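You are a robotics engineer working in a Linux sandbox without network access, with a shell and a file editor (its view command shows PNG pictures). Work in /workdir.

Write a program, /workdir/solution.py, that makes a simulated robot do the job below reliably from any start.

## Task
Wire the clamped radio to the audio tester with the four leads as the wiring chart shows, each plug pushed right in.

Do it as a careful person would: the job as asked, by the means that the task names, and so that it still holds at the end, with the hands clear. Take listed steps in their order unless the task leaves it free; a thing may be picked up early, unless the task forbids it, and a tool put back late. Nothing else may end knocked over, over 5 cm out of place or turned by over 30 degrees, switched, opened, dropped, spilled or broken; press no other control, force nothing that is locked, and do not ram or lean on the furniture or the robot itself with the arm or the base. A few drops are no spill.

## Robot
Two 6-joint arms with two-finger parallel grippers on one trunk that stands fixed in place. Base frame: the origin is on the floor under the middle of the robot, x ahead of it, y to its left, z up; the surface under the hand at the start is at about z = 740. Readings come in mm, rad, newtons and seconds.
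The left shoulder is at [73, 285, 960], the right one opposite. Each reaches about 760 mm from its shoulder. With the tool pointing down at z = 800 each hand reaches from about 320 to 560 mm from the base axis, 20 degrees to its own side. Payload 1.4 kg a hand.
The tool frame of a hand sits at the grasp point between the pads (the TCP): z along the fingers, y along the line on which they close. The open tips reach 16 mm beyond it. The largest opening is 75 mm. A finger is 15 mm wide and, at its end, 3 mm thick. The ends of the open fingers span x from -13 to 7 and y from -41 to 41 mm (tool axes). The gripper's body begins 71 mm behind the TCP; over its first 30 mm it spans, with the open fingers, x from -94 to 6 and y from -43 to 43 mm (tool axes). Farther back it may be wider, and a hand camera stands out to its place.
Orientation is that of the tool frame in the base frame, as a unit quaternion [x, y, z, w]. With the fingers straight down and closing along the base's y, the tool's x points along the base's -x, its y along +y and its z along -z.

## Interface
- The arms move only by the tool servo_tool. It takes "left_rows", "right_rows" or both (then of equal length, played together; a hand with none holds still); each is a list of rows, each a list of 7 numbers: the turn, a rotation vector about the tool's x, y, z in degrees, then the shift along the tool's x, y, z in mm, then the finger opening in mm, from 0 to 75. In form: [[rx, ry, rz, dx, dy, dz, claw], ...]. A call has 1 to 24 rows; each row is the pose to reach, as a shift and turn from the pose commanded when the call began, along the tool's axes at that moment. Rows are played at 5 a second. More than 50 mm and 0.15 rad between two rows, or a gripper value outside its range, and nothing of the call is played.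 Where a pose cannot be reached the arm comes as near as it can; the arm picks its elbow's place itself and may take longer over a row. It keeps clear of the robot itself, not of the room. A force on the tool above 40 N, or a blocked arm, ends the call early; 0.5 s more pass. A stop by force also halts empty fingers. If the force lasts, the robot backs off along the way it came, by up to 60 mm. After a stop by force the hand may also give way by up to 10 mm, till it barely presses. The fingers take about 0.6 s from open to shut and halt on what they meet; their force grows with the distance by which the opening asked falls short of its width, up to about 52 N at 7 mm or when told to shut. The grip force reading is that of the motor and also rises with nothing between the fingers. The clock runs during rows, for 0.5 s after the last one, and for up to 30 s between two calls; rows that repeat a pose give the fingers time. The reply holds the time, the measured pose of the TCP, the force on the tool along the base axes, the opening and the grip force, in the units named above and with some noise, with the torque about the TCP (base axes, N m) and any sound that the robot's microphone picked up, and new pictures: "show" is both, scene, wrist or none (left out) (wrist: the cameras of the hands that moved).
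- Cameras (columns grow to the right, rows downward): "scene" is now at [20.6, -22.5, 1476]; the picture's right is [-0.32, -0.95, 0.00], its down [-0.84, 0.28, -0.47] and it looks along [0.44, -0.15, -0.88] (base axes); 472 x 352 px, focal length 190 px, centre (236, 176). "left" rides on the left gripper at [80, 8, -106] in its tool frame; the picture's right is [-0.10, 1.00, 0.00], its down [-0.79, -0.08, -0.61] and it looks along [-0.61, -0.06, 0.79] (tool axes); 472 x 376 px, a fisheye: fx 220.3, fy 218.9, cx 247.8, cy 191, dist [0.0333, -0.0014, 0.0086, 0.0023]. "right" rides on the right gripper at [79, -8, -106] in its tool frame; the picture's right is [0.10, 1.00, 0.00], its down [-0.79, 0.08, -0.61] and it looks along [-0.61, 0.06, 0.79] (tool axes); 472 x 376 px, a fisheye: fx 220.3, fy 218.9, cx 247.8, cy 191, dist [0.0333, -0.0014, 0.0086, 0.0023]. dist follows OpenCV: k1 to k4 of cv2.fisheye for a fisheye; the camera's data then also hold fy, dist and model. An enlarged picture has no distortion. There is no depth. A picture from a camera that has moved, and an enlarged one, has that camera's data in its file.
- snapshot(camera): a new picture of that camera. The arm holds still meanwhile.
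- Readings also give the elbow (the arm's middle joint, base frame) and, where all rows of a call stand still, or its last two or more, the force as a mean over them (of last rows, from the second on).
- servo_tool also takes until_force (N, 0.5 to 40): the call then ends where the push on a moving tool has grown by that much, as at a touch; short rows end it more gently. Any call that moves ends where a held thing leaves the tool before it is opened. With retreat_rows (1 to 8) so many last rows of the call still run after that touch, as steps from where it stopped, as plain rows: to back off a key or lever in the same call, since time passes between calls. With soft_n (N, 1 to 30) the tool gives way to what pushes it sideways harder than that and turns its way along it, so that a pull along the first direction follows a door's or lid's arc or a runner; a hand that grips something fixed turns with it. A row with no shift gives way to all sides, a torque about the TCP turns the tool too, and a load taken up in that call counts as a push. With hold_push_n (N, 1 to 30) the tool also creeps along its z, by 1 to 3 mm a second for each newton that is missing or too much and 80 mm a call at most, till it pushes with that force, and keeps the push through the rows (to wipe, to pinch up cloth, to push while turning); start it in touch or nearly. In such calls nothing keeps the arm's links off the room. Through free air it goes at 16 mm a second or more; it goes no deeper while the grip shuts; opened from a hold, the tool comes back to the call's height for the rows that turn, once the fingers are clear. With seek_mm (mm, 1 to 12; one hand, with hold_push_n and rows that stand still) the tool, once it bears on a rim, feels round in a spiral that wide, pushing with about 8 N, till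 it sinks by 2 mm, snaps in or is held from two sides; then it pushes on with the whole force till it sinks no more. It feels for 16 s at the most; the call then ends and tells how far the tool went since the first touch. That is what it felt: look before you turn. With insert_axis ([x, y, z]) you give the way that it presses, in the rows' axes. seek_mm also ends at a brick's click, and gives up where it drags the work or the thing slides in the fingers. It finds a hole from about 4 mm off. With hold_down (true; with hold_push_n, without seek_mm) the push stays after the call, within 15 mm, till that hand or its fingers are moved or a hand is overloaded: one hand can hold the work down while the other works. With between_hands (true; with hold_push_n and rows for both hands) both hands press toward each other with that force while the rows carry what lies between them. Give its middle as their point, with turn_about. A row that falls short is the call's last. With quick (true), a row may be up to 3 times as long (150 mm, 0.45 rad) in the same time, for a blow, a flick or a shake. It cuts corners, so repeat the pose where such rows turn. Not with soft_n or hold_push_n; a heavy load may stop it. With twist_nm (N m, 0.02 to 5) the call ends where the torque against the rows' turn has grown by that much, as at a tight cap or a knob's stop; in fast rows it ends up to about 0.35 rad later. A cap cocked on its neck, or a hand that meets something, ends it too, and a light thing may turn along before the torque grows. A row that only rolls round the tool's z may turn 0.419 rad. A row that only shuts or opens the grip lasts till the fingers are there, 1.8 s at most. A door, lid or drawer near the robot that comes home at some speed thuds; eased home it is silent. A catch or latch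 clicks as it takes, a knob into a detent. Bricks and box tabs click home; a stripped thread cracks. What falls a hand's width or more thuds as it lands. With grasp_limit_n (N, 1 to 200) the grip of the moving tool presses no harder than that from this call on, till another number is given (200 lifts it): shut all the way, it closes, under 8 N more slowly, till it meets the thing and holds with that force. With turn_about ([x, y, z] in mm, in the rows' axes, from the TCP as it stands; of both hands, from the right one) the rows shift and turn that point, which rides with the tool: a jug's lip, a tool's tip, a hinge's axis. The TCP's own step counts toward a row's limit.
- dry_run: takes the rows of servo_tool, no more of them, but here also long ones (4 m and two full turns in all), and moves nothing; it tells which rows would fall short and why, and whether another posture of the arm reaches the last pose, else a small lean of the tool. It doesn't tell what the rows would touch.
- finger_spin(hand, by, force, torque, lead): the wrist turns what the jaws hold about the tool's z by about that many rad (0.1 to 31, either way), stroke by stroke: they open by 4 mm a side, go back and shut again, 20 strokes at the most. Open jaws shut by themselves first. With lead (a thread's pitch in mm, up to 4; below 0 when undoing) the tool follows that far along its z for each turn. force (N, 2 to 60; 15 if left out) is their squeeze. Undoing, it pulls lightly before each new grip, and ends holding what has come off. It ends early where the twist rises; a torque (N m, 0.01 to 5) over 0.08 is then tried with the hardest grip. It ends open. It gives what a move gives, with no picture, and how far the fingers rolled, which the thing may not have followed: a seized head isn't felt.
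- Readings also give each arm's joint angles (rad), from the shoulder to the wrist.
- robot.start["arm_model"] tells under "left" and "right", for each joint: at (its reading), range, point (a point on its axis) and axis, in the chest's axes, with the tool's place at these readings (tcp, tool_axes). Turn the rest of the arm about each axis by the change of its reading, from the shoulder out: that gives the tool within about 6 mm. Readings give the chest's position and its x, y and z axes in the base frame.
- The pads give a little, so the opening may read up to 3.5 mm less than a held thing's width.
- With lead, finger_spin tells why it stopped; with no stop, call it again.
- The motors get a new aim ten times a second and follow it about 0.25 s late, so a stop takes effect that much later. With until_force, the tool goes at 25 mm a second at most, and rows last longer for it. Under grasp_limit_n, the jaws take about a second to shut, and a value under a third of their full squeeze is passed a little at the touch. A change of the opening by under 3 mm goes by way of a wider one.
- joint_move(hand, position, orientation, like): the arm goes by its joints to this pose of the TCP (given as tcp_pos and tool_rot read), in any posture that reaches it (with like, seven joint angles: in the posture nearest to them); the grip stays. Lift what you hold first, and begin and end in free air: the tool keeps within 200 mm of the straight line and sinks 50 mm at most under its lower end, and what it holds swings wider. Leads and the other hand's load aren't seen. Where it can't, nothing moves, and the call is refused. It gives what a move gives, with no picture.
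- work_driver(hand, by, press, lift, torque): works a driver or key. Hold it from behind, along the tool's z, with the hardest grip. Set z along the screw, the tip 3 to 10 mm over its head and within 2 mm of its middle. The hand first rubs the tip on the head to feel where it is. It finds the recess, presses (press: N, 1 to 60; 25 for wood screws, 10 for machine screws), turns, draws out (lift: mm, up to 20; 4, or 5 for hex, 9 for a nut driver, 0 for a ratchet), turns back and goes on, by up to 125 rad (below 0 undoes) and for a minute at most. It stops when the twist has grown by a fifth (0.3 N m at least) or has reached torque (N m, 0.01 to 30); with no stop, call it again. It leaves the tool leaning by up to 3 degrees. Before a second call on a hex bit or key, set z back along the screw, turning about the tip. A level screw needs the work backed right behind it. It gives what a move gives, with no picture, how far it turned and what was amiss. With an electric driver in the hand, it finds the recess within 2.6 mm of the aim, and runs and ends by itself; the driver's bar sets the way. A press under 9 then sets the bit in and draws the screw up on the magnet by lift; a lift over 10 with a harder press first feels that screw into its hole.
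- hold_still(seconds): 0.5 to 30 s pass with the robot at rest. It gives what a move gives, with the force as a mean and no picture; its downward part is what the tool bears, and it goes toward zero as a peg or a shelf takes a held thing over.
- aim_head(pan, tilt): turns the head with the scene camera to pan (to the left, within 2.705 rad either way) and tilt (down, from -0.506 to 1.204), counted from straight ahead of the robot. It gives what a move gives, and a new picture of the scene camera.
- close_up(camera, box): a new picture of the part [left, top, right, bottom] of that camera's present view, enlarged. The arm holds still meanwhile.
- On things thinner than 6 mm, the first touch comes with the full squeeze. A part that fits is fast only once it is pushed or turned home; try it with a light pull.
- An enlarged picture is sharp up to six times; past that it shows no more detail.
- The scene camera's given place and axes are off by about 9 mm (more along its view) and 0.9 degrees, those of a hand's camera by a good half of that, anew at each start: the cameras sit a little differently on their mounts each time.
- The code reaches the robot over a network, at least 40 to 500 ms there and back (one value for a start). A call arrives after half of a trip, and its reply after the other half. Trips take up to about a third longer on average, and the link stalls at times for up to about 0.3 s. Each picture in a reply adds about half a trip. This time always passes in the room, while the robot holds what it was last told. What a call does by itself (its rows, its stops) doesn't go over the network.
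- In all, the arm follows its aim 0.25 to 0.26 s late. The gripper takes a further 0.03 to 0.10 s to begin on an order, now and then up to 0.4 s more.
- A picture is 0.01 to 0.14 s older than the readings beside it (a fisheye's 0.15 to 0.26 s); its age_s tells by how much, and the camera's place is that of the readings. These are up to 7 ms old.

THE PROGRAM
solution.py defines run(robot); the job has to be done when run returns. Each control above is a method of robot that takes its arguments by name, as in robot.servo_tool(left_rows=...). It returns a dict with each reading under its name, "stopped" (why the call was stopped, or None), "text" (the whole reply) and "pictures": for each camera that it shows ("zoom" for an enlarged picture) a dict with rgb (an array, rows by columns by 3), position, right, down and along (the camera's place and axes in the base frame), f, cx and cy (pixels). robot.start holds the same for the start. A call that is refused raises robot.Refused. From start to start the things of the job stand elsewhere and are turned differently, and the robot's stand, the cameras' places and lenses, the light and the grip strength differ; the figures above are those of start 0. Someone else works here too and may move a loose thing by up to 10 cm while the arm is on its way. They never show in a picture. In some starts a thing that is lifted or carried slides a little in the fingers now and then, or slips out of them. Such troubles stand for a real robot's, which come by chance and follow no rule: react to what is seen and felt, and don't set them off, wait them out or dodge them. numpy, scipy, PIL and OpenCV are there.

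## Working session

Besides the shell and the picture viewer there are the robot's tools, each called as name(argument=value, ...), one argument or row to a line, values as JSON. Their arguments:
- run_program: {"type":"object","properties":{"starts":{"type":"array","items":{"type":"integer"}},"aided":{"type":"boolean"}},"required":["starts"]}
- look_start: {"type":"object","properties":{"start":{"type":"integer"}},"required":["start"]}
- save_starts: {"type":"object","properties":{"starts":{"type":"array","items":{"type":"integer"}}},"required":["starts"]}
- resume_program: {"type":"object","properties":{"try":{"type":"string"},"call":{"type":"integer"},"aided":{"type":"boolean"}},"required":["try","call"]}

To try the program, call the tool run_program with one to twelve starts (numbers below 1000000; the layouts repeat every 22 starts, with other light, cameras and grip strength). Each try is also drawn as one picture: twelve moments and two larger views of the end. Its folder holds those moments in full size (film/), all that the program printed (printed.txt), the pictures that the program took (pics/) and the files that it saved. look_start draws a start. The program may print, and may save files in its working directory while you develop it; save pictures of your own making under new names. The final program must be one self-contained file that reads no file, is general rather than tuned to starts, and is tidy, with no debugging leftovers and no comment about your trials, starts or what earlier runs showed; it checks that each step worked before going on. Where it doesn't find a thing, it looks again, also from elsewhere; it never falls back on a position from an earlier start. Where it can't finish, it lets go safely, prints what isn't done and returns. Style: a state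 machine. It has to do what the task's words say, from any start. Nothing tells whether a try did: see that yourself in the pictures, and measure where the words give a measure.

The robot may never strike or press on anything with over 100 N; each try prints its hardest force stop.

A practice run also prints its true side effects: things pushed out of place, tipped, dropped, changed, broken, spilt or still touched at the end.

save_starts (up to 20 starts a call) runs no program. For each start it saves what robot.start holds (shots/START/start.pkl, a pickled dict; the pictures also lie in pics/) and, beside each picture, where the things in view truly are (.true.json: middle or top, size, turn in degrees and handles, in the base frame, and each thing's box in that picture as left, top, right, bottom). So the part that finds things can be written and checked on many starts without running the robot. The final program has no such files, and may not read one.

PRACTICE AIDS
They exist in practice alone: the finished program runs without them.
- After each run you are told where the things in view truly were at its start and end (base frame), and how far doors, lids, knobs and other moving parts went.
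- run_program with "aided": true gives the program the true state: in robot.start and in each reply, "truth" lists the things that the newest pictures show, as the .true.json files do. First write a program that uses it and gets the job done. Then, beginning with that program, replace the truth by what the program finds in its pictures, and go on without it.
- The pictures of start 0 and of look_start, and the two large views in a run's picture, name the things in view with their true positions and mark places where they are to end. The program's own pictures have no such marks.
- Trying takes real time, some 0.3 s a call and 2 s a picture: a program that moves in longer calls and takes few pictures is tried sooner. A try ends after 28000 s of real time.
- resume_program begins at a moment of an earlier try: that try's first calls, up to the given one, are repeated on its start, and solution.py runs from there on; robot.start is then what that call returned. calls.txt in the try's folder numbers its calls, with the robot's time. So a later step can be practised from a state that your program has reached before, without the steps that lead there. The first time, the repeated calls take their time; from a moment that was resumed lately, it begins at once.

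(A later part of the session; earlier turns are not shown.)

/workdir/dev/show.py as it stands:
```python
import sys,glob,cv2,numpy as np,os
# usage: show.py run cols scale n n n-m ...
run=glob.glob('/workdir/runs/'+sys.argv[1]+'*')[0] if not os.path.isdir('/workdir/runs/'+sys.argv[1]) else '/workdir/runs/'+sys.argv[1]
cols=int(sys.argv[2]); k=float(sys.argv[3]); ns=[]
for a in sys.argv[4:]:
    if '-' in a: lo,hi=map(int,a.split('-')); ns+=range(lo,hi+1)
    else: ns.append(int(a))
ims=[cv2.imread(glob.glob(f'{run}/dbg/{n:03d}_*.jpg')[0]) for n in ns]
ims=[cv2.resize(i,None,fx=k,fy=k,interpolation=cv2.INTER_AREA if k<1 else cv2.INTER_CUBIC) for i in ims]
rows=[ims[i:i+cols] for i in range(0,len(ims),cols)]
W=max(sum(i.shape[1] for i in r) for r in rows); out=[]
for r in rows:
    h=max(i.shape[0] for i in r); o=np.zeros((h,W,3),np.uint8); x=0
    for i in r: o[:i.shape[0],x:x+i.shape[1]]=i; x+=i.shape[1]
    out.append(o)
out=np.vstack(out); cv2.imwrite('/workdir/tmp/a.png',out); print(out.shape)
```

```bash
cd /workdir && cat dev/parts/45_panel.py dev/parts/35_chart.py dev/hook.py dev/brief.sh; ls runs dev
```

```text
# ---------------------------------------------------------------- panels, seen from a hand

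class Panel:
    """The front of a unit. Its labels and holes are learnt from one picture and tracked in later ones."""
    CELL, PATCH = 0.4, 12
    HALF_WIDTH, LOW, HIGH = 86.0, -8.0, 20.0
    SPREAD = np.array([30, 30, 30, 0.06, 0.06, 0.06])

    def __init__(self, name, T):
        self.name, self.pose = name, T
        self.marks = None
        self.patches = []
        half, foot, top = FACE[name]
        ys, zs = np.linspace(4 - half, half - 4, 40), np.linspace(foot + 4, top - 4, 10)
        edges = ((corners([0], ys, [top]), [0, 0, 1]), (corners([0], ys, [foot]), [0, 0, -1]),
                 (corners([0], [half], zs), [0, 1, 0]), (corners([0], [-half], zs), [0, -1, 0]))
        self.rim = np.vstack([points for points, _ in edges])
        self.outward = np.vstack([np.tile(way, (len(points), 1)) for points, way in edges]).astype(float)

    def _ink(self, view, T, margin=0.0):
        grid = face_grid(T, self.CELL, self.HALF_WIDTH + margin, self.LOW - margin, self.HIGH + margin)
        return ink(view.colours(grid), int(11 / self.CELL)), grid

    def _point(self, row, column):
        return [0.0, self.HALF_WIDTH - column * self.CELL, self.HIGH - row * self.CELL]

    def learn(self, view, hidden):
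        """Fits the pose to the four holes and the rim and keeps the face's marks; gives the pose as seen, or None."""
        pixels = find_holes(view, self.pose)
        if pixels is None:
            return None
        holes = point_misfit(view, SOCKETS, pixels)
        T = settle(self.pose, [(holes, 20)], self.pose, [200, 200, 200, 0.002, 0.002, 0.002])
        T = settle(T, [(holes, 0.2)], self.pose, self.SPREAD)
        for reach in (4, 2, 1):
            rim, _ = outline_misfit(view, T, self.rim, self.outward, reach, hidden)
            T = settle(T, [(holes, 0.1), (rim, 0.3 + 0.2 * reach)], self.pose, self.SPREAD)
        self.marks, grid = self._ink(view, T)
        self.quality = np.abs(holes(T)).max(), (np.abs(rim(T)) < 0.6).mean()
        if self.quality[0] > 0.8 or pick(hidden, view.project(grid)).any() or not view.sees(grid).all():
            return None
        spots = [(y, LABEL_Z) for y in np.arange(-80, 81, 3.0)] + [(y, 0) for y in SOCKETS[:, 1]]
        boxes = [(round((self.HIGH - z) / self.CELL), round((self.HALF_WIDTH - y) / self.CELL)) for y, z in spots]
        self.patches = [box for box in boxes if (self._patch(self.marks, *box) > 0.25).mean() > 0.1]
        return T

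    def _patch(self, marks, row, column, margin=0):
        return marks[row - self.PATCH:row + self.PATCH + 2 * margin + 1, column - self.PATCH:column + self.PATCH + 2 * margin + 1]

    def _likeness(self, view, T, hidden, reach):
        """For each patch, how well its visible part matches at each shift up to `reach`."""
        cells = round(reach / self.CELL)
        marks, grid = self._ink(view, T, cells * self.CELL)
        clear = ((pick(hidden, view.project(grid)) == 0) & view.sees(grid)).astype(np.float32)
        return [correlation(self._patch(marks, *box, cells), self._patch(clear, *box, cells), self._patch(self.marks, *box))
                for box in self.patches], cells

    def track(self, view, hidden, guess, reach):
        """The pose as seen in this picture, looked for within `reach` of a guess, or None."""
        maps, cells = self._likeness(view, guess, hidden, reach)
        votes = sum(cv2.dilate(np.maximum(match - 0.6, 0) ** 2, disc(reach / 4)) for match in maps)
        row, column = np.unravel_index(cv2.GaussianBlur(votes, (0, 0), 2).argmax(), votes.shape)
        T = guess @ pose([0, (cells - column) * self.CELL, (cells - row) * self.CELL])
        spread = np.repeat([0.5, 0.002], 3) * reach
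        for near in (min(6, reach / 2), 2.8, 1.6):
            maps, cells = self._likeness(view, T, hidden, near)
            points, seen = [], []
            for (row, column), match in zip(self.patches, maps):
                down, right = np.unravel_index(match.argmax(), match.shape)
                around = match[max(down - 1, 0):down + 2, max(right - 1, 0):right + 2]
                if match.max() > 0.75 and around.shape == (3, 3) and around.all():
                    points.append(self._point(row, column))
                    seen.append(self._point(row + down - cells + peak(around[:, 1]), column + right - cells + peak(around[1])))
            if len(points) < 4:
                return None
            marks = point_misfit(view, np.array(points), view.project(place(T, seen)))
            T = settle(T, [(marks, 0.15 * near)], guess, spread)
            rim, _ = outline_misfit(view, T, self.rim, self.outward, 0.6 * near, hidden)
            T = settle(T, [(marks, 0.15 * near), (rim, 0.3 * near)], guess, spread)
        agree = (norm(marks(T).reshape(-1, 2), axis=1) < 0.6).sum()
        edge = (np.abs(rim(T)) < 0.6).sum()
        self.quality = agree, len(points), edge, len(rim(T))
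        self.used = np.array(points)
        return T if agree >= max(4, 0.6 * len(points)) and agree + edge / 3 >= 11 else None

    def labels(self):
        """The four labels' pictures, from left to right."""
        rows = np.s_[:round((self.HIGH - LABEL_Z + 5) / self.CELL)]
        middles = np.round((self.HALF_WIDTH - SOCKETS[:, 1]) / self.CELL).astype(int)
        return [self.marks[rows, middle - 51:middle + 52] for middle in middles]

    def bores(self):
        """The four holes' radii, from left to right."""
        row = round(self.HIGH / self.CELL)
        holes = [self.marks[row - 14:row + 15, middle - 14:middle + 15]
                 for middle in np.round((self.HALF_WIDTH - SOCKETS[:, 1]) / self.CELL).astype(int)]
        return np.array([np.sqrt((hole > 0.5 * hole.max()).sum() / np.pi) * self.CELL for hole in holes])


def correlation(picture, clear, patch):
    """How well a patch matches the clear part of a picture at each shift; 0 where too little of it is clear."""
    def sums(a, b):
        return cv2.matchTemplate(a, b, cv2.TM_CCORR)

    ones, shown = np.ones_like(patch), picture * clear
    count = np.maximum(sums(clear, ones), 1)
    mine, its = sums(shown, ones), sums(clear, patch)
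    scatter = (sums(shown ** 2, ones) - mine ** 2 / count) * (sums(clear, patch ** 2) - its ** 2 / count)
    enough = (count > 0.6 * patch.size) & (its > 0.6 * patch.sum())
    return enough * (sums(shown, patch) - mine * its / count) / np.sqrt(np.maximum(scatter, 1e-2))


def peak(values):
    """Where the parabola through three values peaks, counted from the middle one."""
    return float(np.clip(0.5 * (values[0] - values[2]) / min(values[0] - 2 * values[1] + values[2], -1e-6), -1, 1))
# ---------------------------------------------------------------- the wiring chart

def chart_bar(likeness):
    """The left and right end of the widest level bar in a colour's map, or None."""
    count, labels, boxes, _ = cv2.connectedComponentsWithStats((likeness > 0.5).astype(np.uint8))
    bars = [k for k in range(1, count) if boxes[k, 2] > max(12, 2 * boxes[k, 3])]
    if not bars:
        return None
    pixels = np.argwhere(labels == max(bars, key=lambda k: boxes[k, 4]))[:, ::-1].astype(float)
    middle = pixels.mean(0)
    way = np.linalg.svd(pixels - middle, full_matrices=False)[2][0]
    way *= np.sign(way[0])
    return middle + np.outer(np.percentile((pixels - middle) @ way, [1, 99]), way)


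def chart_frame(view):
    """Maps (along, down) on the chart to pixels, in lengths of its red and yellow bars; or None."""
    maps = colour_maps(view.image, mat_colour(view.rgb))
    red, yellow = chart_bar(maps["red"]), chart_bar(maps["yellow"])
    if red is None or yellow is None or not 0.7 < norm(red[1] - red[0]) / norm(yellow[1] - yellow[0]) < 1.4:
        return None
    drop = (yellow - red)[:, 1].mean() / norm(red[1] - red[0])
    if abs(drop) < 0.15:
        return None
    warp = cv2.getPerspectiveTransform(np.float32([[0, 0], [1, 0], [0, drop], [1, drop]]), np.float32([*red, *yellow]))
    return (lambda spots: cv2.perspectiveTransform(np.float32(spots).reshape(-1, 1, 2), warp).reshape(np.shape(spots))), drop


def word_shape(marks):
    """A word's picture, cut to its ink and brought to one size."""
    strong = marks > 0.45 * np.percentile(marks, 98)
    rows, columns = np.nonzero(strong.mean(1) > 0.08)[0], np.nonzero(strong.sum(0) > 1)[0]
    word = cv2.resize(marks[rows[0]:rows[-1] + 1, columns[0]:columns[-1] + 1], (96, 20), interpolation=cv2.INTER_AREA)
    word = cv2.GaussianBlur(word, (0, 0), 1.5)
    return unit((word - word.mean()).ravel())


def read_chart(view):
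    """For each colour, the shapes of the words left and right of its bar; or None."""
    frame = chart_frame(view)
    if frame is None:
        return None
    to_pixels, drop = frame
    along, down = np.arange(-0.72, 1.72, 0.01), np.arange(min(0, drop) - 0.8, max(0, drop) + 0.8, 0.01)
    sheet = pick(view.image, to_pixels(np.dstack(np.meshgrid(along, down))))
    marks, grey = ink(sheet, 21), sheet.mean(2)
    caps = (np.abs(along - 0.07) < 0.04) | (np.abs(along - 0.93) < 0.04)
    shade = cv2.blur((grey[:, caps].mean(1) / np.median(grey[:, np.abs(along - 0.5) < 0.6], 1))[:, None], (1, 5))[:, 0]
    rows = {"red": np.abs(down).argmin(), "yellow": np.abs(down - drop).argmin()}
    beside = (np.abs(along + 0.25) < 0.2), (np.abs(along - 1.25) < 0.2)
    worded = np.minimum(*(cv2.blur(marks[:, part].mean(1)[:, None], (1, 7))[:, 0] for part in beside))
    lines = [row for row in range(12, len(down) - 12) if worded[row] == worded[row - 12:row + 13].max()
             and worded[row] > 0.5 * worded[rows["red"]] and min(abs(row - k) for k in rows.values()) > 14]
    barred = sorted(lines, key=lambda row: sum(abs(row - k) for k in rows.values()) + 1e3 * (
        marks[row - 4:row + 5, np.abs(along - 0.5) < 0.3].max(0).min() < 0.05))[:2]
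    if len(barred) < 2:
        return None
    rows["black"], rows["white"] = sorted(barred, key=lambda row: shade[row])
    ends = to_pixels([[u, down[row]] for u in (-0.68, 1.68) for row in rows.values()])
    if (ends < 0).any() or (ends > view.size).any():
        return None
    return {colour: [word_shape(marks[row - 11:row + 12, part]) for part in (along < -0.04, along > 1.04)]
            for colour, row in rows.items()}


def match_sockets(words, panel):
    """Each colour's socket on a panel, by the chart's words and the holes' sizes; or None if it is unclear."""
    side = UNITS.index(panel.name)
    labels = [word_shape(label) for label in panel.labels()]
    likeness = np.array([[words[colour][side] @ label for label in labels] for colour in COLOURS])
    unfit = np.abs(panel.bores() - 0.6 - np.array([[PIN_RADIUS[colour]] for colour in COLOURS]))
    sockets = linear_sum_assignment(np.maximum(unfit - 0.25, 0) - likeness)[1]
    panel.likeness = likeness
    return dict(zip(COLOURS, sockets)) if likeness[range(4), sockets].mean() > 0.45 else None
# ================= development hooks =================
import os, pickle, time, traceback, sys
np.set_printoptions(precision=1, suppress=True, linewidth=220)
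DBG = {'n': 0, 't': 0.0, 'truth': None, 'state': '', 'W': None, 'reply': None, 'pic': None}
os.makedirs('dbg', exist_ok=True)
LOG = open('log.txt', 'w', buffering=1)
def log(*a): print(f"{DBG['t']:6.1f}", *a, file=LOG)
def _six(T): return np.r_[T[:3, 3], np.degrees(turn_of(T[:3, :3]))]
def _dots(im, px, col, r=0.9):
    for u in np.asarray(px).reshape(-1, 2):
        if np.abs(u).max() < 5000: cv2.circle(im, tuple(int(x) for x in np.round(u * 16)), int(r * 16), col, -1, cv2.LINE_AA, 4)
def _save(tag, im, text='', **data):
    DBG['n'] += 1; name = f"dbg/{DBG['n']:03d}_{tag}"
    im = im.copy(); cv2.putText(im, f"{DBG['n']} {tag} {text}", (3, 13), 0, 0.42, (0, 255, 255), 1, cv2.LINE_AA)
    cv2.imwrite(name + '.jpg', im[:, :, ::-1], [cv2.IMWRITE_JPEG_QUALITY, 88])
    if data: pickle.dump(data, open(name + '.pkl', 'wb'))
    return DBG['n']
def _vd(v): return {k: x for k, x in v.__dict__.items() if k != 'image'}
def _wrap(cls, name, after):
    f = getattr(cls, name)
    def g(self, *a, **k):
        r = f(self, *a, **k)
        try: after(self, r, *a, **k)
        except Exception: log('HOOK', traceback.format_exc())
        return r
    setattr(cls, name, g)
def _true(colour, p):
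    ts = [t for t in DBG['truth'] or [] if t['name'] == colour + ' plug']
    if not ts: return ''
    t = min(ts, key=lambda t: norm(np.array(t['centre']) - p)); return "true %d %d %d yaw %d tilt %d" % (*t['centre'], (t['yaw'] + 270) % 360 - 180, t['tilt'])
def _plug(tag):
    def after(self, T, guess, *a):
        im = self.view.rgb.copy(); job = DBG['W'].job; X = T if T is not None else getattr(self, 'last', T)
        if X is not None:
            _dots(im, self.view.project(place(X, plug_outline(X, self.view.origin)[0][::2])), (255, 0, 255) if T is not None else (255, 0, 0))
            _dots(im, self.view.project(place(X, [[15 + PIN_LENGTH[job.colour], 0, 0]])), (0, 255, 255), 2)
        n = _save(tag, im, f'{self.quality[0]:.2f} {self.quality[1]:.2f}', view=_vd(self.view), guess=guess, T=T, tool=job.arm.tool, colour=job.colour, gap=job.arm.gap, args=a)
        if X is not None:
            rel = _six(inv(job.arm.tool @ inv(job.hold)) @ X)
            log(f'  [{n}] {tag} {"" if T is not None else "NONE"} q {self.quality[0]:.2f} {self.quality[1]:.2f} at {X[:3, 3]} {np.degrees(heading(X)):.0f} rel {rel}', np.round(getattr(self, 'both', []), 2).tolist() or '', _true(job.colour, X[:3, 3]))
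    return after
_wrap(PlugFinder, 'fit', lambda self, r, *a: setattr(self, 'last', r[0]))
_wrap(PlugFinder, 'on_bench', _plug('bench')); _wrap(PlugFinder, 'in_hand', _plug('hand'))
def _learn(self, T, view, hidden):
    im = view.rgb.copy(); im[hidden > 0] //= 2
    if T is not None: _dots(im, view.project(place(T, np.r_[self.rim, SOCKETS])), (255, 0, 255))
    n = _save('learn', im, view=_vd(view), hidden=hidden, pose=self.pose, name=self.name, T=T)
    log(f'  [{n}] learn', self.name, np.round(getattr(self, 'quality', 0), 2).tolist(), None if T is None else _six(T), 'guess', _six(self.pose))
_wrap(Panel, 'learn', _learn)
MOVES = []
_reach = Arm.reach
def reach(self, T, stride):
    rec = dict(state=DBG['state'], side=self.side, n=DBG['n'], aim0=self.solve(self.aim), q0=self.solve(self.tool), goal=self.solve(T), sag=self.sag, fr=self.friction)
    _reach(self, T, stride)
    rec.update(aim=self.solve(self.aim), q=self.solve(self.tool), err=self.tool[:3, 3] - T[:3, 3]); MOVES.append(rec); pickle.dump(MOVES, open('dbg/moves.pkl', 'wb'))
Arm.reach = reach
_wrap(Arm, 'grip', lambda self, r, o: o == 0 and log('  gap', self.gap))
_wrap(Panel, 'track', lambda self, T, view, hidden, guess, reach: DBG.update(track=(self, T, view, hidden, guess, reach)))
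def _sight(self, ok, *a):
    P, T, view, hidden, guess, reach = DBG['track']; im = view.rgb.copy(); arm = self.job.arm; X = arm.tool @ self.grip
    cv2.drawContours(im, cv2.findContours(hidden, cv2.RETR_LIST, cv2.CHAIN_APPROX_NONE)[0], -1, (0, 120, 255), 1)
    if T is not None: _dots(im, view.project(place(T, P.rim)), (255, 0, 255)); _dots(im, view.project(place(T, SOCKETS)), (255, 128, 0), 1.6)
    _dots(im, view.project(place(X, plug_outline(X, view.origin)[0][::2])), (0, 255, 0))
    _dots(im, view.project(place(X, [[15 + PIN_LENGTH[self.job.colour], 0, 0]])), (0, 255, 255), 1.6)
    n = _save('sight', im, f"{DBG['state']} {self.miss if T is not None else 'NONE'}", view=_vd(view), hidden=hidden, guess=guess, reach=reach, name=P.name, T=T, tool=arm.tool, grip=self.grip, colour=self.job.colour, gap=arm.gap)
    if T is None: log(f'  [{n}] sight NONE', np.round(getattr(P, 'quality', 0), 2).tolist())
    else: log(f'  [{n}] miss', self.miss, 'tilt', _six(inv(T) @ X)[3:], 'q', *[int(x) for x in P.quality], _true(self.job.colour, X[:3, 3]))
_wrap(Wiring, 'sight', _sight)
def _choose(self, job):
    L = self.layout; b = L.bench; im = L.rgb.copy(); im[~L.seen] = im[~L.seen] * 0.6
    for c in COLOURS:
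        for sc, T in self.loose[c]:
            a, e = b.cells(place(T, [[0, 0, 0], [30, 0, 0]])).astype(int); cv2.arrowedLine(im, tuple(map(int, a)), tuple(map(int, e)), (255, 0, 255), 1)
            cv2.putText(im, f'{sc:.2f}', (int(a[0]) - 10, int(a[1]) - 9), 0, 0.33, (0, 0, 255), 1)
    pt = lambda T: tuple(int(x) for x in b.cells(T[:3, 3])); text = 'None'
    if isinstance(job, Job):
        cv2.circle(im, pt(job.plug), 16, (0, 255, 255), 1); z = job.hold[:3, 2]
        if job.spot is not None: cv2.circle(im, pt(job.spot), 8, (0, 0, 255), 1)
        text = f'{job.colour} {job.arm.side} -> {job.unit}{"" if job.spot is None else " RELAY"} cost {job.cost:.1f} lean {np.degrees(np.arcsin(z[0])):.0f} roll {np.degrees(np.arctan2(z[1], -z[2])):.0f}'
        extra = f'at {job.plug[:2, 3]} {np.degrees(heading(job.plug)):.0f} ' + _true(job.colour, job.plug[:3, 3])
    elif job:
        cv2.arrowedLine(im, pt(job.pinch), pt(job.end), (0, 255, 255), 1); text = f'tug {job.colour} {job.arm.side}'; extra = f'{job.pinch[:2, 3]} -> {job.end[:2, 3]}'
    else: extra = ''
    n = _save('layout', im, text, layout=dict(rgb=L.rgb, seen=L.seen, bench=(b.front, b.back, b.right, b.left)), panels={k: p.pose for k, p in self.work.panels.items()}, seated=set(self.work.seated), sockets=self.work.sockets, failures=dict(self.work.failures))
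    log(f'[{n}] JOB', text, extra)
_wrap(Planner, 'choose', _choose)
_camera_offset = camera_offset
def camera_offset(view, tool, gap):
    r = _camera_offset(view, tool, gap); n = _save('tips', view.rgb, view=_vd(view), tool=tool, gap=gap); log(f'  [{n}] offset', r); return r
for _s in State:
    if _s is not State.DONE:
        def _mk(name, f):
            def g(self):
                DBG['state'] = name
                if name not in ('choose', 'line_up', 'carry', 'grasp'): log(name.upper())
                try: return f(self)
                except Exception as e: log('!!', name, type(e).__name__, str(e)[:160]); raise
            return g
        setattr(Wiring, _s.name.lower(), _mk(_s.name.lower(), getattr(Wiring, _s.name.lower())))
class _Robot:
    def __init__(self, robot): self._r = robot; self.start = robot.start; self.Refused = robot.Refused; self.calls = self.pics = 0
    def __getattr__(self, name):
        def call(**k):
            r = getattr(self._r, name)(**k); self.calls += 1; self.pics += len(r.get('pictures') or ())
            DBG['t'] = r.get('t', DBG['t']); DBG['reply'] = r
            if r.get('truth') is not None and r.get('pictures'): DBG['truth'] = r['truth']
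            if r.get('heard'): log('  heard', r['heard'])
            if r.get('stopped'): log('  stopped', r['stopped'][8:75])
            x = [l for l in r.get('text', '').split('\n') if 'short' in l or 'reach' in l or 'clear' in l]
            if x: log('  note', x[0][:160])
            return r
        return call
def run(robot):
    R = _Robot(robot); W = DBG['W'] = Wiring(R); t0 = time.time(); c0 = time.process_time()
    try: W.run()
    except Exception: log(traceback.format_exc()); raise
    finally:
        if W.work: pickle.dump({k: p.__dict__ for k, p in W.work.panels.items()}, open('dbg/panels.pkl', 'wb'))
        log('END seated', len(W.work.seated) if W.work else None, 'rounds', W.rounds, 'calls', R.calls, 'pics', R.pics, f'real {time.time() - t0:.0f} cpu {time.process_time() - c0:.0f}')
#!/bin/bash
# one line per job
for d in /workdir/runs/$1*; do echo "== $(basename $d)"; python3 - $d/log.txt <<'PY'
import sys,re
out=''
for l in open(sys.argv[1]):
    t=l[:6].strip(); b=l[7:].strip()
    if 'JOB' in b: out+='\n'+t+' '+re.sub(r' cost [\d.-]+| true.*','',b).replace('JOB ','')+' |'
    elif ' bench ' in b: out+='b' if 'NONE' not in b else 'B'
    elif ' hand ' in b[:14]: out+=' h' if 'NONE' not in b else ' H'
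    elif 'miss' in b: out+='.'
    elif 'sight NONE' in b: out+='?'
    elif b in('ENTER','PUSH','BACK_OFF','RELEASE','RELAY'): out+={'ENTER':'E','PUSH':'P','BACK_OFF':'<','RELEASE':' OK','RELAY':' laid'}[b]
    elif b.startswith('heard'): out+='*' if 'snap' in b else '('+b+')'
    elif b.startswith('!!'): out+=' !!'+b[3:70].replace('Interrupted ','')
    elif b.startswith('gap') and abs(float(b[4:])-14.1)>0.6: out+=' '+b
    elif b.startswith('stopped') and 'as much as' not in b: out+=' [stop]'
    elif b.startswith('note'): out+=' [note]'
    elif b.startswith('END') or 'HOOK' in b or 'Error' in l or b.startswith('LOST'): out+='\n'+t+' '+b
print(out.strip())
PY
done
dev:
__pycache__
base.py
brief.sh
build.sh
draw.py
hook.py
parts
show.py
sol.py
sv.py
t_bench.py
t_hand.py
t_plan2.py
t_track.py
top.py
vis.py

runs:
002_start1
004_start12
005_start20
006_start12
007_start0
007_start1
007_start10
007_start2
007_start3
007_start4
007_start5
007_start6
007_start7
007_start8
007_start9
008_start11
008_start12
008_start13
008_start14
008_start15
008_start16
008_start17
008_start18
008_start19
008_start20
008_start21
009_start12
010_start12
011_start1
011_start8
011_start9
012_start12
013_start12
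014_start12
015_start12
016_start1
017_start1
018_start23
018_start25
018_start29
018_start34
```

```bash
cd /workdir && python3 - <<'E'
import pickle, numpy as np
np.set_printoptions(precision=1, suppress=True, linewidth=230)
for r in ('018_start34',):
    M=pickle.load(open(f'runs/{r}/dbg/moves.pkl','rb'))
    print(r,len(M))
    for m in M[:48]:
        if m['aim'] is None or m['q'] is None or m['aim0'] is None: continue
        f=lambda v:' '.join('%4.0f'%(x*1e3) for x in v)
        print(m['n'],m['state'][:5],m['side'][0],'move',f(m['goal']-m['q0']),'| aim-q',f(m['aim']-m['q']),'| short',f(m['goal']-m['q']),'| sag',f(m['sag']),'|',m['err'])
E
```

```text
018_start34 61
6 grasp r move  -13  153   22 -159  -28  -35 | aim-q   -5   14    1   -6  -13  -10 | short    2    7   -6    1   -6   -3 | sag    0    0    0    0    0    0 | [ 0.1 -2.   1.3]
7 grasp r move    5   58    6  -64   -1    4 | aim-q    3   17    2  -11   -6    1 | short   -4    6   -2   -4   -1   -5 | sag    1    3   -2    0   -2   -1 | [-1.3  1.5  1.8]
10 grasp r move    1   58  111 -167   -3   -1 | aim-q   -1    8   12  -20  -12   -1 | short   -1   -6    9  -11   -3    4 | sag   -1    5   -3   -1   -3   -3 | [-0.5  0.2 -0.8]
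11 grasp r move    6    3    2  -15   -4   -1 | aim-q    4    6    6  -18  -10   -0 | short   -1   -3    1   -4    2    3 | sag   -1    3    1   -6   -4   -2 | [-0.6  1.1 -1.2]
12 grasp r move   -2   40    9  -55    2    3 | aim-q   -1   11   12  -20   -3    4 | short    3    1    3   -3   -4    1 | sag   -2    2    1   -7   -3   -1 | [-0.2 -2.3  1.3]
15 line_ r move   33   74  -79   23   29    1 | aim-q    4   10   -9   -4    0    5 | short   -1    0   -3   -6   -3    3 | sag   -1    2    2   -8   -5   -0 | [-2.8  0.4 -1.1]
16 line_ r move    4   25  -51   16    2    6 | aim-q    0    7   -0  -10   -6    3 | short   -4   -3    7   -9   -3   -5 | sag   -1    2    1  -11   -6    1 | [0.5 1.3 0.2]
17 line_ r move   -5   -7    8   -8   -4    0 | aim-q   -7  -11    8  -15  -14   -0 | short    1   -5   -4    7    0    1 | sag   -3    1    4  -14   -7   -1 | [-0.7 -0.1 -2.5]
18 line_ r move   -4   -6    2    4    3   -1 | aim-q   -5  -14    3  -13   -4   -0 | short    2   -5   -2   -9   -2    2 | sag   -2   -1    2  -12   -7   -1 | [-3.8 -0.6 -2.8]
19 line_ r move    2   -4   -5   -4   -3   -1 | aim-q   -1  -15   -0  -19  -14   -2 | short   -1   -4    5    2   -1    1 | sag   -2   -3    2  -15   -8    0 | [ 1.6  0.2 -0.4]
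25 grasp r move   26   57   51 -170  -62  -64 | aim-q   36  -26  -14  -38  -65  -16 | short   34  -31  -23  -18  -51  -11 | sag   -2   -5    3  -14   -8    0 | [-17.1 -22.4 -16.8]
26 grasp r move   34  -43   -1  -51  -51   34 | aim-q   38  -55  -16  -47  -68   -5 | short   29  -37  -13  -21  -46   -8 | sag    3   -9   -1  -19  -13   -4 | [-15.3 -19.9 -17.2]
27 grasp r move   31   -3   16 -104  -46   32 | aim-q   44  -22   -7  -88  -68   -9 | short   28   -0   -5  -55  -40   -8 | sag    7  -14   -6  -24  -18   -7 | [-13.3 -18.2  -2.4]
28 grasp r move   28   -9   12  -83  -39   31 | aim-q   51  -25   -9  -97  -70    1 | short   29   -1   -4  -58  -35    6 | sag   12  -14   -8  -29  -23  -10 | [-13.1 -17.8  -2.6]
29 grasp r move   29   -7    9  -78  -34   33 | aim-q   57  -29   -5 -105  -75   -3 | short   28   -5    2  -62  -34   -1 | sag   17  -15  -10  -30  -27   -8 | [-12.7 -17.1  -2.7]
32 grasp r move   37  116   64 -181  -57  106 | aim-q   51   18  -24  -23  -90   63 | short   15   24  -18   21  -44   66 | sag   22  -17   -9  -30  -30   -8 | [ -8.4 -13.4   8.4]
33 grasp r move   27   26  -22   27  -40   74 | aim-q   53   14  -34  -16  -85   59 | short   11   13  -17   -3  -38   55 | sag   27  -12  -14  -25  -30   -3 | [-12.5  -7.9   2.4]
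34 grasp r move   13   61  -12  -57  -39   52 | aim-q   54   28  -29  -15  -84   65 | short    7   21   -5   23  -35   54 | sag   30   -7  -19  -26  -30    1 | [ -0.2 -11.2  10.3]
35 grasp r move    7   18   -5   17  -44   33 | aim-q   53   27  -26   10  -92   52 | short    5   13    0   21  -41   34 | sag   30   -2  -21  -22  -30    6 | [  0.8 -11.1   8.6]
36 grasp r move    9   10   -2   27  -41   34 | aim-q   55   27  -22   23  -87   57 | short    7    7    2   28  -34   33 | sag   30    3  -21  -17  -30   11 | [  1.9 -11.1   6.8]
39 grasp r move   23   89   57 -233  -62  -16 | aim-q   52   -2   -7  -75  -56    0 | short    3  -26    8  -49   -2   -1 | sag   30    5  -20  -12  -30   16 | [-12.9  -2.6  -9.6]
40 grasp r move   12  -25    9  -59    1   14 | aim-q   49  -37   -2  -81  -46    6 | short   -1  -21    8  -49  -22  -24 | sag   30    1  -17  -17  -30   16 | [-12.5  -4.7  -8.8]
41 grasp r move    2   26   29 -131  -17    5 | aim-q   57   39   -5 -111  -25    7 | short   20   24    1  -72   30  -17 | sag   29   -4  -14  -22  -30   11 | [-11.1  -3.8   6.8]
42 grasp r move   24   24   13 -103   37   22 | aim-q   57   19    8  -62    1   16 | short    7   -2   13  -17    4   -1 | sag   30    1  -13  -26  -25    6 | [ 1.5 -1.7  1.1]
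45 grasp r move    4   98   88 -158   17   39 | aim-q    1   13    7   -8   -3    6 | short  -48   -7    5   43   -3  -11 | sag   30   -0   -8  -30  -24    6 | [19.8 13.2  2.4]
46 grasp r move  -35   -0   -9   62   10   17 | aim-q   -2   -5  -13   11    3    8 | short   -7    0    4   17    5   -2 | sag   25   -3   -6  -25  -25    1 | [7.1 1.2 2.1]
47 grasp r move  -17   56    9  -44    4   -4 | aim-q   -6   33    2   -3   -0   -1 | short   -7   17   -4   38   -1    8 | sag   22   -3   -5  -20  -23    0 | [10.6 -2.1  9.1]
48 grasp r move   -7   26  -10   38    2   14 | aim-q   -8   42   -3   10  -15    4 | short   -5   19   12    6   -1   -7 | sag   19    2   -6  -16  -23    4 | [10.6 -2.5 11.2]
49 grasp r move   -5   20    8    9   -1   -8 | aim-q   -7   48   13   20  -23   -3 | short   -2   19    7   13    9    3 | sag   17    7   -1  -13  -23    1 | [ 9.6 -2.1  9.9]
53 grasp r move  -22  168   29 -128  -29 -123 | aim-q   -5   11   -0   -4  -16  -10 | short    1  -25  -10   26   27   -5 | sag   17   11    1   -8  -20    2 | [-3.3  4.  -7.2]
54 grasp r move    9   33    7  -58   28   11 | aim-q   11   18    5  -18    7    2 | short  -29  -11    1    5    1   -5 | sag   17    7   -3   -3  -15   -0 | [-2.9  9.4 -3. ]
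55 grasp r move  -34  -11  -15   41   -1  -41 | aim-q   -4   -9   -6   -3  -18   -6 | short    5   10    4  -21    4    3 | sag   12    2   -3   -1  -15   -2 | [-1.  -0.8  3.6]
56 grasp r move    9   12    9  -33    5   11 | aim-q    6   16    3   -9    0    0 | short  -29  -10   -2   15   -8   -5 | sag   14    6   -1   -6  -13   -1 | [-1.6  7.9 -3.6]
59 line_ r move   -3   82  -82  -25   48  -54 | aim-q   -1    8  -13   -7    7   -1 | short    5  -12   -4   10    3    7 | sag   10    2   -2   -1  -16   -3 | [-0.9 -2.5 -5.2]
60 line_ r move   -6   10  -50   36   -3    1 | aim-q   -5    8  -10    0   -9   -1 | short    2   -6    1  -17   20   -2 | sag   11   -3   -4    3  -15   -0 | [-4.5  0.6 -4.2]
61 line_ r move    2   -6   -1  -12   19   -1 | aim-q    3  -23    2  -20    2   -2 | short  -17   -3    7   -5   -7    0 | sag   12   -5   -3   -2  -10   -1 | [-1.6  6.1  0.4]
62 line_ r move  -13   -7    8   -7   -6   -0 | aim-q   -6  -22   10  -13  -15   -2 | short    3   -0    4    5   16   -1 | sag    7   -6   -1   -4  -13   -1 | [2.1 2.4 1.1]
63 line_ r move   -3   -0   12   -7   12   -2 | aim-q   -3   -8    7  -11    2   -3 | short   -1   -1   -1    5   -7    0 | sag    9   -6    1   -3   -8   -1 | [ 0.5 -0.3 -0.1]
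68 grasp r move  -16  109  111 -256  -23  -80 | aim-q   -4   13    3  -11  -16   -7 | short    4    3   -5    2   10   -2 | sag    8   -6    1   -1  -11   -1 | [-1.1  0.4 -0.4]
69 grasp r move   10   73   -1  -61   18   21 | aim-q    3   10   -4   -7    0    5 | short  -23   -1   -0    5   -7    3 | sag   10   -5   -1   -0   -7   -2 | [2.3 6.5 0.2]
70 grasp r move  -18   -1   -2   -2  -13  -16 | aim-q   -6  -10   -5   -6  -15   -6 | short    3   -1   -0   -2    7   -1 | sag    5   -6   -2    2   -9   -1 | [-0.5  0.1 -0.7]
73 line_ r move   22   91  300 -777   29  -33 | aim-q    2   13    8  -31   -3   -6 | short  -19    2    4  -21   -9   -0 | sag    6   -6   -2    1   -6   -1 | [-1.9  5.5 -1.8]
74 line_ r move  -15   37  -38  -23    8   16 | aim-q   -2   10   -4  -18   -0   11 | short    8   -1    3   -1   -1    7 | sag    2   -5   -0   -4  -10   -1 | [ 0.6 -3.6 -0. ]
75 line_ r move    5    2   -2    5    3   12 | aim-q    1    2   -2    2   -5    9 | short  -14   -0    0   -7   -2    1 | sag    5   -6    1   -4  -10    2 | [-1.1  5.2 -1.1]
76 line_ r move   -8   -2   -2    1    4    2 | aim-q   -4  -11   -0  -12   -2    6 | short    5    2    1   -9   -1    0 | sag   -0   -6    1   -7  -11    2 | [-0.6 -2.2 -0.3]
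81 line_ r move    0  -14   21  -69  -10    0 | aim-q    2  -10    4  -18   -9    4 | short   -0   11   -4    4   12    1 | sag    2   -5    2  -10  -11    2 | [0.7 2.2 3.4]
82 line_ r move   -4   31  -44   23    8    2 | aim-q   -4    8   -9   -1   -0    8 | short    2   -6   -4   -3   -2    3 | sag    2   -0    0   -9   -7    3 | [-3.1 -1.1 -3.8]
83 line_ r move   -2   -3   -6   -2    1    2 | aim-q   -2   -7   -2  -21   -4    7 | short   -0    5    5   -5    1    0 | sag    2   -3   -1  -10   -7    4 | [2.1 0.3 2.5]
```

```bash
cd /workdir && sed -n 1,110p runs/018_start34/log.txt | cut -c1-210; python3 dev/show.py 018_start34 4 0.8 23-26 31-34 38-41
```

```text
   0.0 SURVEY
   4.1 LEARN
   7.6   [1] offset None
   9.5   [2] offset [ 2.5  5.8 -1. ]
  11.2   [3] learn radio [0.05, 1.0] [ 503.4 -116.9  780.8   -3.6   -1.5    0. ] guess [ 505.2 -123.   786.     0.     0.     0.1]
  13.8   [4] learn tester [0.04, 0.97] [ 497.9 -363.3  774.1   -2.5    1.7    0. ] guess [ 505.6 -370.4  786.     0.     0.     0.1]
  18.1 READ_CHART
  18.1 [5] JOB yellow right -> radio cost 4.1 lean 35 roll -21 at [471.9 -79.7] 90 true 472 -75 747 yaw 91 tilt 90
  30.5   [6] bench  q 0.92 0.99 at [476.5 -81.4 741.4] 91 rel [ -0.5  -1.9 -72.4   0.3   2.4   1.6]  true 472 -75 747 yaw 91 tilt 90
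  32.3   [7] bench  q 1.00 0.99 at [476.  -81.2 740.9] 91 rel [  2.3   1.2 -19.6  -0.1   2.7   0.1]  true 472 -75 747 yaw 91 tilt 90
  33.5   [8] bench  q 0.98 0.94 at [474.8 -77.2 740.8] 91 rel [ 2.3 -0.2 -2.  -0.6  2.8  0.1]  true 472 -75 747 yaw 91 tilt 90
  34.5   stopped in row 1 (right hand): the force on the tool passed its limit at 40
  34.5 !! grasp Interrupted stopped in row 1 (right hand): the force on the tool passed its limit at 40 N (the readings are from after the stop); the commanded pose is now the measured one
  34.5 RECOVER
  42.2 [9] JOB yellow right -> tester cost 4.6 lean 25 roll 7 at [ 482.4 -504.2] -90 true 482 -507 747 yaw -90 tilt 90
  52.3   [10] bench  q 0.85 0.99 at [ 475.1 -499.6  747.7] -90 rel [ -4.7  -8.4 -65.2  -4.4   3.5   0.3]  true 482 -507 747 yaw -90 tilt 90
  54.1   [11] bench  q 0.90 0.99 at [ 477.8 -496.7  745.7] -89 rel [ -2.2   3.7 -19.2  -2.7   1.5   0.5]  true 482 -507 747 yaw -90 tilt 90
  55.0   [12] bench  q 0.92 0.99 at [ 478.2 -496.7  745.2] -89 rel [  1.9   1.5 -17.   -3.    0.5  -0.2]  true 482 -507 747 yaw -90 tilt 90
  56.1   [13] bench  q 0.98 0.97 at [ 478.3 -497.4  745. ] -89 rel [-1.   0.3 -1.3 -3.3  0.1 -0.1]  true 482 -507 747 yaw -90 tilt 90
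  57.5   gap 14.0
  63.2   [14] hand  q 0.79 0.88 at [ 439.8 -383.8  787. ] -0 rel [ 1.1 -0.2 -2.7  6.3  0.1  0.2] [0.84, 0.83, -1.65] true 444 -386 793 yaw -3 tilt 94
  63.2   [15] miss [-30.6  -5.3   8.9] tilt [ 1.3 -1.3 -1.2] q 32 32 54 55 true 444 -386 793 yaw -3 tilt 94
  65.2   [16] miss [-18.7   0.6  -2.3] tilt [0.1 0.5 0.2] q 31 31 60 60 true 457 -380 782 yaw -1 tilt 92
  66.7   [17] miss [-6.1  1.7 -1.3] tilt [-0.1  0.5  0.2] q 33 33 64 64 true 470 -380 785 yaw -1 tilt 93
  68.1   [18] miss [-4.7  2.  -1.2] tilt [ 0.2 -0.1  0.2] q 34 34 64 65 true 469 -379 783 yaw -1 tilt 93
  69.5   [19] miss [-9.5 -0.5 -3. ] tilt [ 0.   0.7 -0.2] q 33 33 57 57 true 464 -381 782 yaw -1 tilt 92
  70.8   [20] miss [-5.9 -1.6 -0.9] tilt [-0.1  0.1 -0.2] q 34 34 60 61 true 469 -382 784 yaw -1 tilt 93
  70.8 ENTER
  73.4   [21] miss [ 3.9  0.3 -0.5] tilt [0.1 0.  0.1] q 36 36 74 74 true 479 -381 785 yaw -1 tilt 93
  73.4 PUSH
  77.3   heard snap
  77.3   [22] miss [14.2  0.2  0.1] tilt [-0.3 -0.3  0.2] q 38 38 64 64 true 489 -381 785 yaw -1 tilt 92
  77.3 RELEASE
  84.7 [23] JOB tug yellow right [ 412.5 -299.1] -> [ 312.5 -472.3]
  84.7 TUG
  98.4   stopped in row 9 (right hand): the force on the tool changed by as much as 
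  99.6   gap 1.1
 107.8   stopped in row 6 (right hand): the force on the tool passed its limit at 48
 107.8 !! choose Interrupted stopped in row 6 (right hand): the force on the tool passed its limit at 48 N (the readings are from after the stop); the commanded pose is now the measured one
 107.8 RECOVER
 112.4   heard pop
 112.4 [24] JOB white right -> radio cost 4.3 lean 30 roll 0 at [ 432.9 -210.2] 96 true 432 -206 747 yaw 96 tilt 90
 124.7   [25] bench  q 0.69 0.68 at [ 430.7 -211.6  742.7] 98 rel [ 24.4 -17.7 -44.5  -3.7  -2.5   4.5]  true 432 -206 747 yaw 96 tilt 90
 126.5   [26] bench NONE q 0.55 0.31 at [ 430.8 -208.2  742.3] 102 rel [ 24.6 -20.1   1.4  -3.6  -1.4   6.7]  true 432 -205 747 yaw 100 tilt 90
 127.7   [27] bench NONE q 0.62 0.36 at [ 431.5 -206.9  742.1] 102 rel [ 24.8 -18.5   1.6  -3.9  -2.5   8.4]  true 432 -205 747 yaw 100 tilt 90
 128.8   [28] bench NONE q 0.60 0.42 at [ 432.6 -206.6  742.8] 105 rel [ 23.2 -16.3   4.7  -2.    0.2  13.3]  true 433 -204 747 yaw 103 tilt 90
 129.8   [29] bench NONE q 0.66 0.37 at [ 433.1 -206.1  742. ] 105 rel [ 23.6 -16.    3.9  -2.   -0.   14.7]  true 433 -204 747 yaw 103 tilt 90
 130.7   [30] bench NONE q 0.63 0.40 at [ 433.3 -206.6  742.4] 105 rel [ 22.8 -14.8   4.7  -2.5   0.9  16.5]  true 434 -204 747 yaw 104 tilt 90
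 130.7 !! grasp Interrupted the fingers do not get down to the plug
 130.7 RECOVER
 138.5 [31] JOB red right -> tester cost 5.1 lean 35 roll 0 at [ 432.9 -526.7] -66 true 430 -524 747 yaw -70 tilt 90
 148.1   heard thud, thud
 148.1   [32] bench  q 0.76 0.98 at [ 422.5 -523.6  741.5] -70 rel [-18.4  31.5 -67.3   1.8   2.3  -1.2]  true 430 -524 747 yaw -70 tilt 90
 149.7   [33] bench  q 0.85 0.99 at [ 424.7 -519.5  741.5] -70 rel [-13.6  18.3 -25.4  -2.    3.3  -0.7]  true 430 -524 747 yaw -70 tilt 90
 150.6   [34] bench  q 0.97 0.98 at [ 425.8 -518.4  743.3] -69 rel [ -3.3  17.7 -17.7  -1.2   1.4  -0.6]  true 430 -524 747 yaw -70 tilt 90
 151.8   [35] bench  q 0.89 0.99 at [ 427.3 -517.4  744.4] -69 rel [-11.2   6.5  -8.9  -8.3   4.   -0.5]  true 432 -524 749 yaw -69 tilt 90
 152.7   [36] bench  q 0.73 1.00 at [ 428.3 -515.5  745.7] -69 rel [-12.3   5.5  -6.9 -14.2   4.5  -0.2]  true 433 -523 750 yaw -69 tilt 90
 153.7   [37] bench  q 0.79 1.00 at [ 429.6 -515.6  745.4] -69 rel [-10.9   3.8  -6.7 -19.1   3.8  -1. ]  true 434 -523 750 yaw -69 tilt 90
 153.7 !! grasp Interrupted the fingers do not get down to the plug
 153.7 RECOVER
 158.6 [38] JOB white right -> radio cost 5.3 lean 30 roll -14 at [ 434.4 -202.7] 102 true 434 -200 747 yaw 100 tilt 90
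 171.7   [39] bench  q 0.97 0.80 at [ 434.  -204.4  740.3] 102 rel [ 21.  -23.4 -46.6  -4.2  -1.    2.5]  true 434 -200 747 yaw 100 tilt 90
 173.5   [40] bench  q 0.86 0.62 at [ 434.5 -200.9  740.4] 102 rel [  2.8 -15.5  -7.7  -2.5   1.9   0.3]  true 434 -200 747 yaw 100 tilt 90
 174.6   [41] bench  q 0.85 0.61 at [ 435.1 -200.6  740.5] 102 rel [  2.9 -14.8  -7.6  -2.5   0.8   1.7]  true 435 -200 747 yaw 100 tilt 90
 175.9   [42] bench  q 0.90 0.62 at [ 436.  -199.9  738.9] 103 rel [  1.7 -13.2  -7.7  -0.3   3.5   3.7]  true 436 -199 747 yaw 101 tilt 90
 176.9   [43] bench  q 0.98 0.70 at [ 439.8 -198.8  738.7] 103 rel [ 2.2 -2.3 -1.3  1.7  1.6  4.2]  true 439 -199 747 yaw 101 tilt 90
 177.9   stopped in row 1 (right hand): the force on the tool passed its limit at 40
 177.9 !! grasp Interrupted stopped in row 1 (right hand): the force on the tool passed its limit at 40 N (the readings are from after the stop); the commanded pose is now the measured one
 177.9 RECOVER
 187.2 [44] JOB red right -> tester cost 5.9 lean 35 roll 0 at [ 429.9 -525.2] -66 true 428 -525 747 yaw -69 tilt 90
 197.0   [45] bench  q 0.71 0.99 at [ 419.9 -520.2  746.4] -68 rel [-10.7  -9.1 -68.   -2.7   5.6  -2. ]  true 428 -525 747 yaw -69 tilt 90
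 198.8   [46] bench  q 0.87 1.00 at [ 422.9 -516.1  746.7] -69 rel [  1.  -20.7 -19.8  -5.2   4.9  -2.9]  true 428 -525 747 yaw -69 tilt 90
 200.0   [47] bench  q 0.90 0.98 at [ 421.7 -519.6  746.2] -69 rel [  1.5 -10.2 -20.7  -6.1   2.8  -0.8]  true 428 -525 747 yaw -69 tilt 90
 201.3   [48] bench  q 0.91 0.99 at [ 422.2 -519.4  744. ] -69 rel [ -5.9  -9.3 -10.8  -6.7   3.6  -0.9]  true 428 -525 747 yaw -69 tilt 90
 202.3   [49] bench  q 0.86 0.98 at [ 422.7 -519.3  744.2] -69 rel [ -6.   -9.1 -10.7  -6.4   3.    0.2]  true 428 -525 747 yaw -69 tilt 90
 203.4   [50] bench  q 0.86 0.98 at [ 422.7 -519.2  743.9] -69 rel [ -5.6  -9.3 -10.2  -6.5   2.8  -0.2]  true 428 -525 747 yaw -69 tilt 90
 203.4 !! grasp Interrupted the fingers do not get down to the plug
 203.4 RECOVER
 208.6 [51] JOB tug white right [ 443.4 -280.7] -> [ 358.9 -311.5]
 208.6 TUG
 221.8   stopped in row 11 (right hand): the force on the tool changed by as much as
 223.0   gap 1.9
 230.1 [52] JOB white right -> radio cost 7.2 lean 35 roll 0 at [ 377.4 -231.2] 78 true 376 -229 747 yaw 81 tilt 90
 242.8   [53] bench  q 0.85 0.93 at [ 374.6 -236.3  741.4] 82 rel [ -2.3   2.9 -69.6   1.3   2.8   4.7]  true 376 -229 747 yaw 81 tilt 90
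 244.6   [54] bench  q 0.94 0.77 at [ 374.7 -234.1  740.8] 82 rel [ -1.9  -4.  -11.7   0.2   4.8  -0.2]  true 376 -229 747 yaw 81 tilt 90
 245.7   [55] bench  q 0.79 0.74 at [ 374.9 -235.1  742.9] 82 rel [-10.2  -4.4   5.2   2.3   4.7  -1.3]  true 376 -229 747 yaw 81 tilt 90
 247.1   [56] bench  q 0.91 0.66 at [ 374.5 -233.7  741.6] 83 rel [ 2.1 -0.3 -4.9  1.2  3.5 -0.5]  true 375 -229 747 yaw 81 tilt 90
 248.3   [57] bench  q 0.96 0.80 at [ 374.3 -231.1  741.5] 83 rel [-5.1 -1.8  3.5  1.5  2.5 -1.3]  true 375 -229 747 yaw 81 tilt 90
 249.6   gap 14.0
 255.4   [58] hand  q 0.71 0.70 at [ 433.1 -135.7  785.1] -1 rel [-7.5 -0.4  3.8  0.1  2.4 -0.6] [0.73, 0.71, 4.09] true 436 -131 790 yaw 1 tilt 90
 255.4   [59] miss [-40.4  -0.7   5.8] tilt [ 3.3  2.3 -0.7] q 32 32 61 61 true 436 -131 790 yaw 1 tilt 90
 257.7   [60] miss [-16.   -3.   -5.9] tilt [-0.3  0.1  0.3] q 32 32 53 54 true 461 -134 778 yaw 1 tilt 92
 258.9   [61] miss [-10.8   1.1  -4.6] tilt [0.3 1.3 0.5] q 34 34 56 57 true 466 -130 780 yaw 2 tilt 91
 261.0   [62] miss [-7.3  4.7 -0. ] tilt [-0.4  0.1  0.6] q 35 35 54 56 true 469 -126 784 yaw 2 tilt 92
 262.4   [63] miss [-4.1  4.2  2.5] tilt [0.7 0.  0.4] q 37 37 61 61 true 472 -126 787 yaw 2 tilt 92
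 263.8   [64] miss [-5.3 -0.2 -0.2] tilt [ 0.3 -0.4  0. ] q 36 36 65 67 true 472 -132 785 yaw 1 tilt 93
 263.8 ENTER
 266.0   [65] miss [-0.6 -0.5 -1.3] tilt [-0.2  1.1  0.3] q 36 36 57 59 true 476 -131 784 yaw 1 tilt 91
 266.0 PUSH
 269.6   heard snap
 269.6   [66] miss [12.1 -1.1 -0.4] tilt [-0.2  0.8  0.1] q 40 40 59 60 true 489 -131 785 yaw 1 tilt 92
 269.6 RELEASE
 277.6 [67] JOB white right -> tester cost 0.8 lean 35 roll 0 at [ 408.9 -387.2] -66 true 410 -390 747 yaw -64 tilt 90
 287.3   [68] bench  q 0.86 0.97 at [ 403.1 -389.7  745.8] -63 rel [  0.1  -7.2 -66.9  -1.9   1.    3.3]  true 410 -390 747 yaw -64 tilt 90
 289.1   [69] bench  q 0.97 0.94 at [ 403.3 -387.7  744.5] -64 rel [  0.3   1.6 -19.2  -4.1  -0.1  -0.8]  true 410 -390 747 yaw -64 tilt 90
 290.2   [70] bench  q 0.92 0.94 at [ 405.6 -385.2  745.1] -63 rel [ 3.9 -1.9  0.2 -4.2  0.1 -1.1]  true 410 -390 747 yaw -64 tilt 90
 291.2   [71] bench  q 0.93 0.96 at [ 404.8 -387.5  744.5] -64 rel [ 2.6 -1.   0.4 -4.5 -0.9 -1.3]  true 410 -390 747 yaw -64 tilt 90
 292.5   gap 13.8
 297.7   [72] hand  q 0.85 0.83 at [ 432.4 -299.4  778.8] -1 rel [ 1.6 -0.3 -6.2 -0.3 21.3  0.2] [0.72, 0.84, 22.27] true 437 -299 792 yaw -2 tilt 92
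 297.7   [73] miss [-40.6  -1.9  -9.6] tilt [ 2.2 22.2 -0.2] q 26 26 31 31 true 437 -299 792 yaw -2 tilt 92
(1134, 1700, 3)
```

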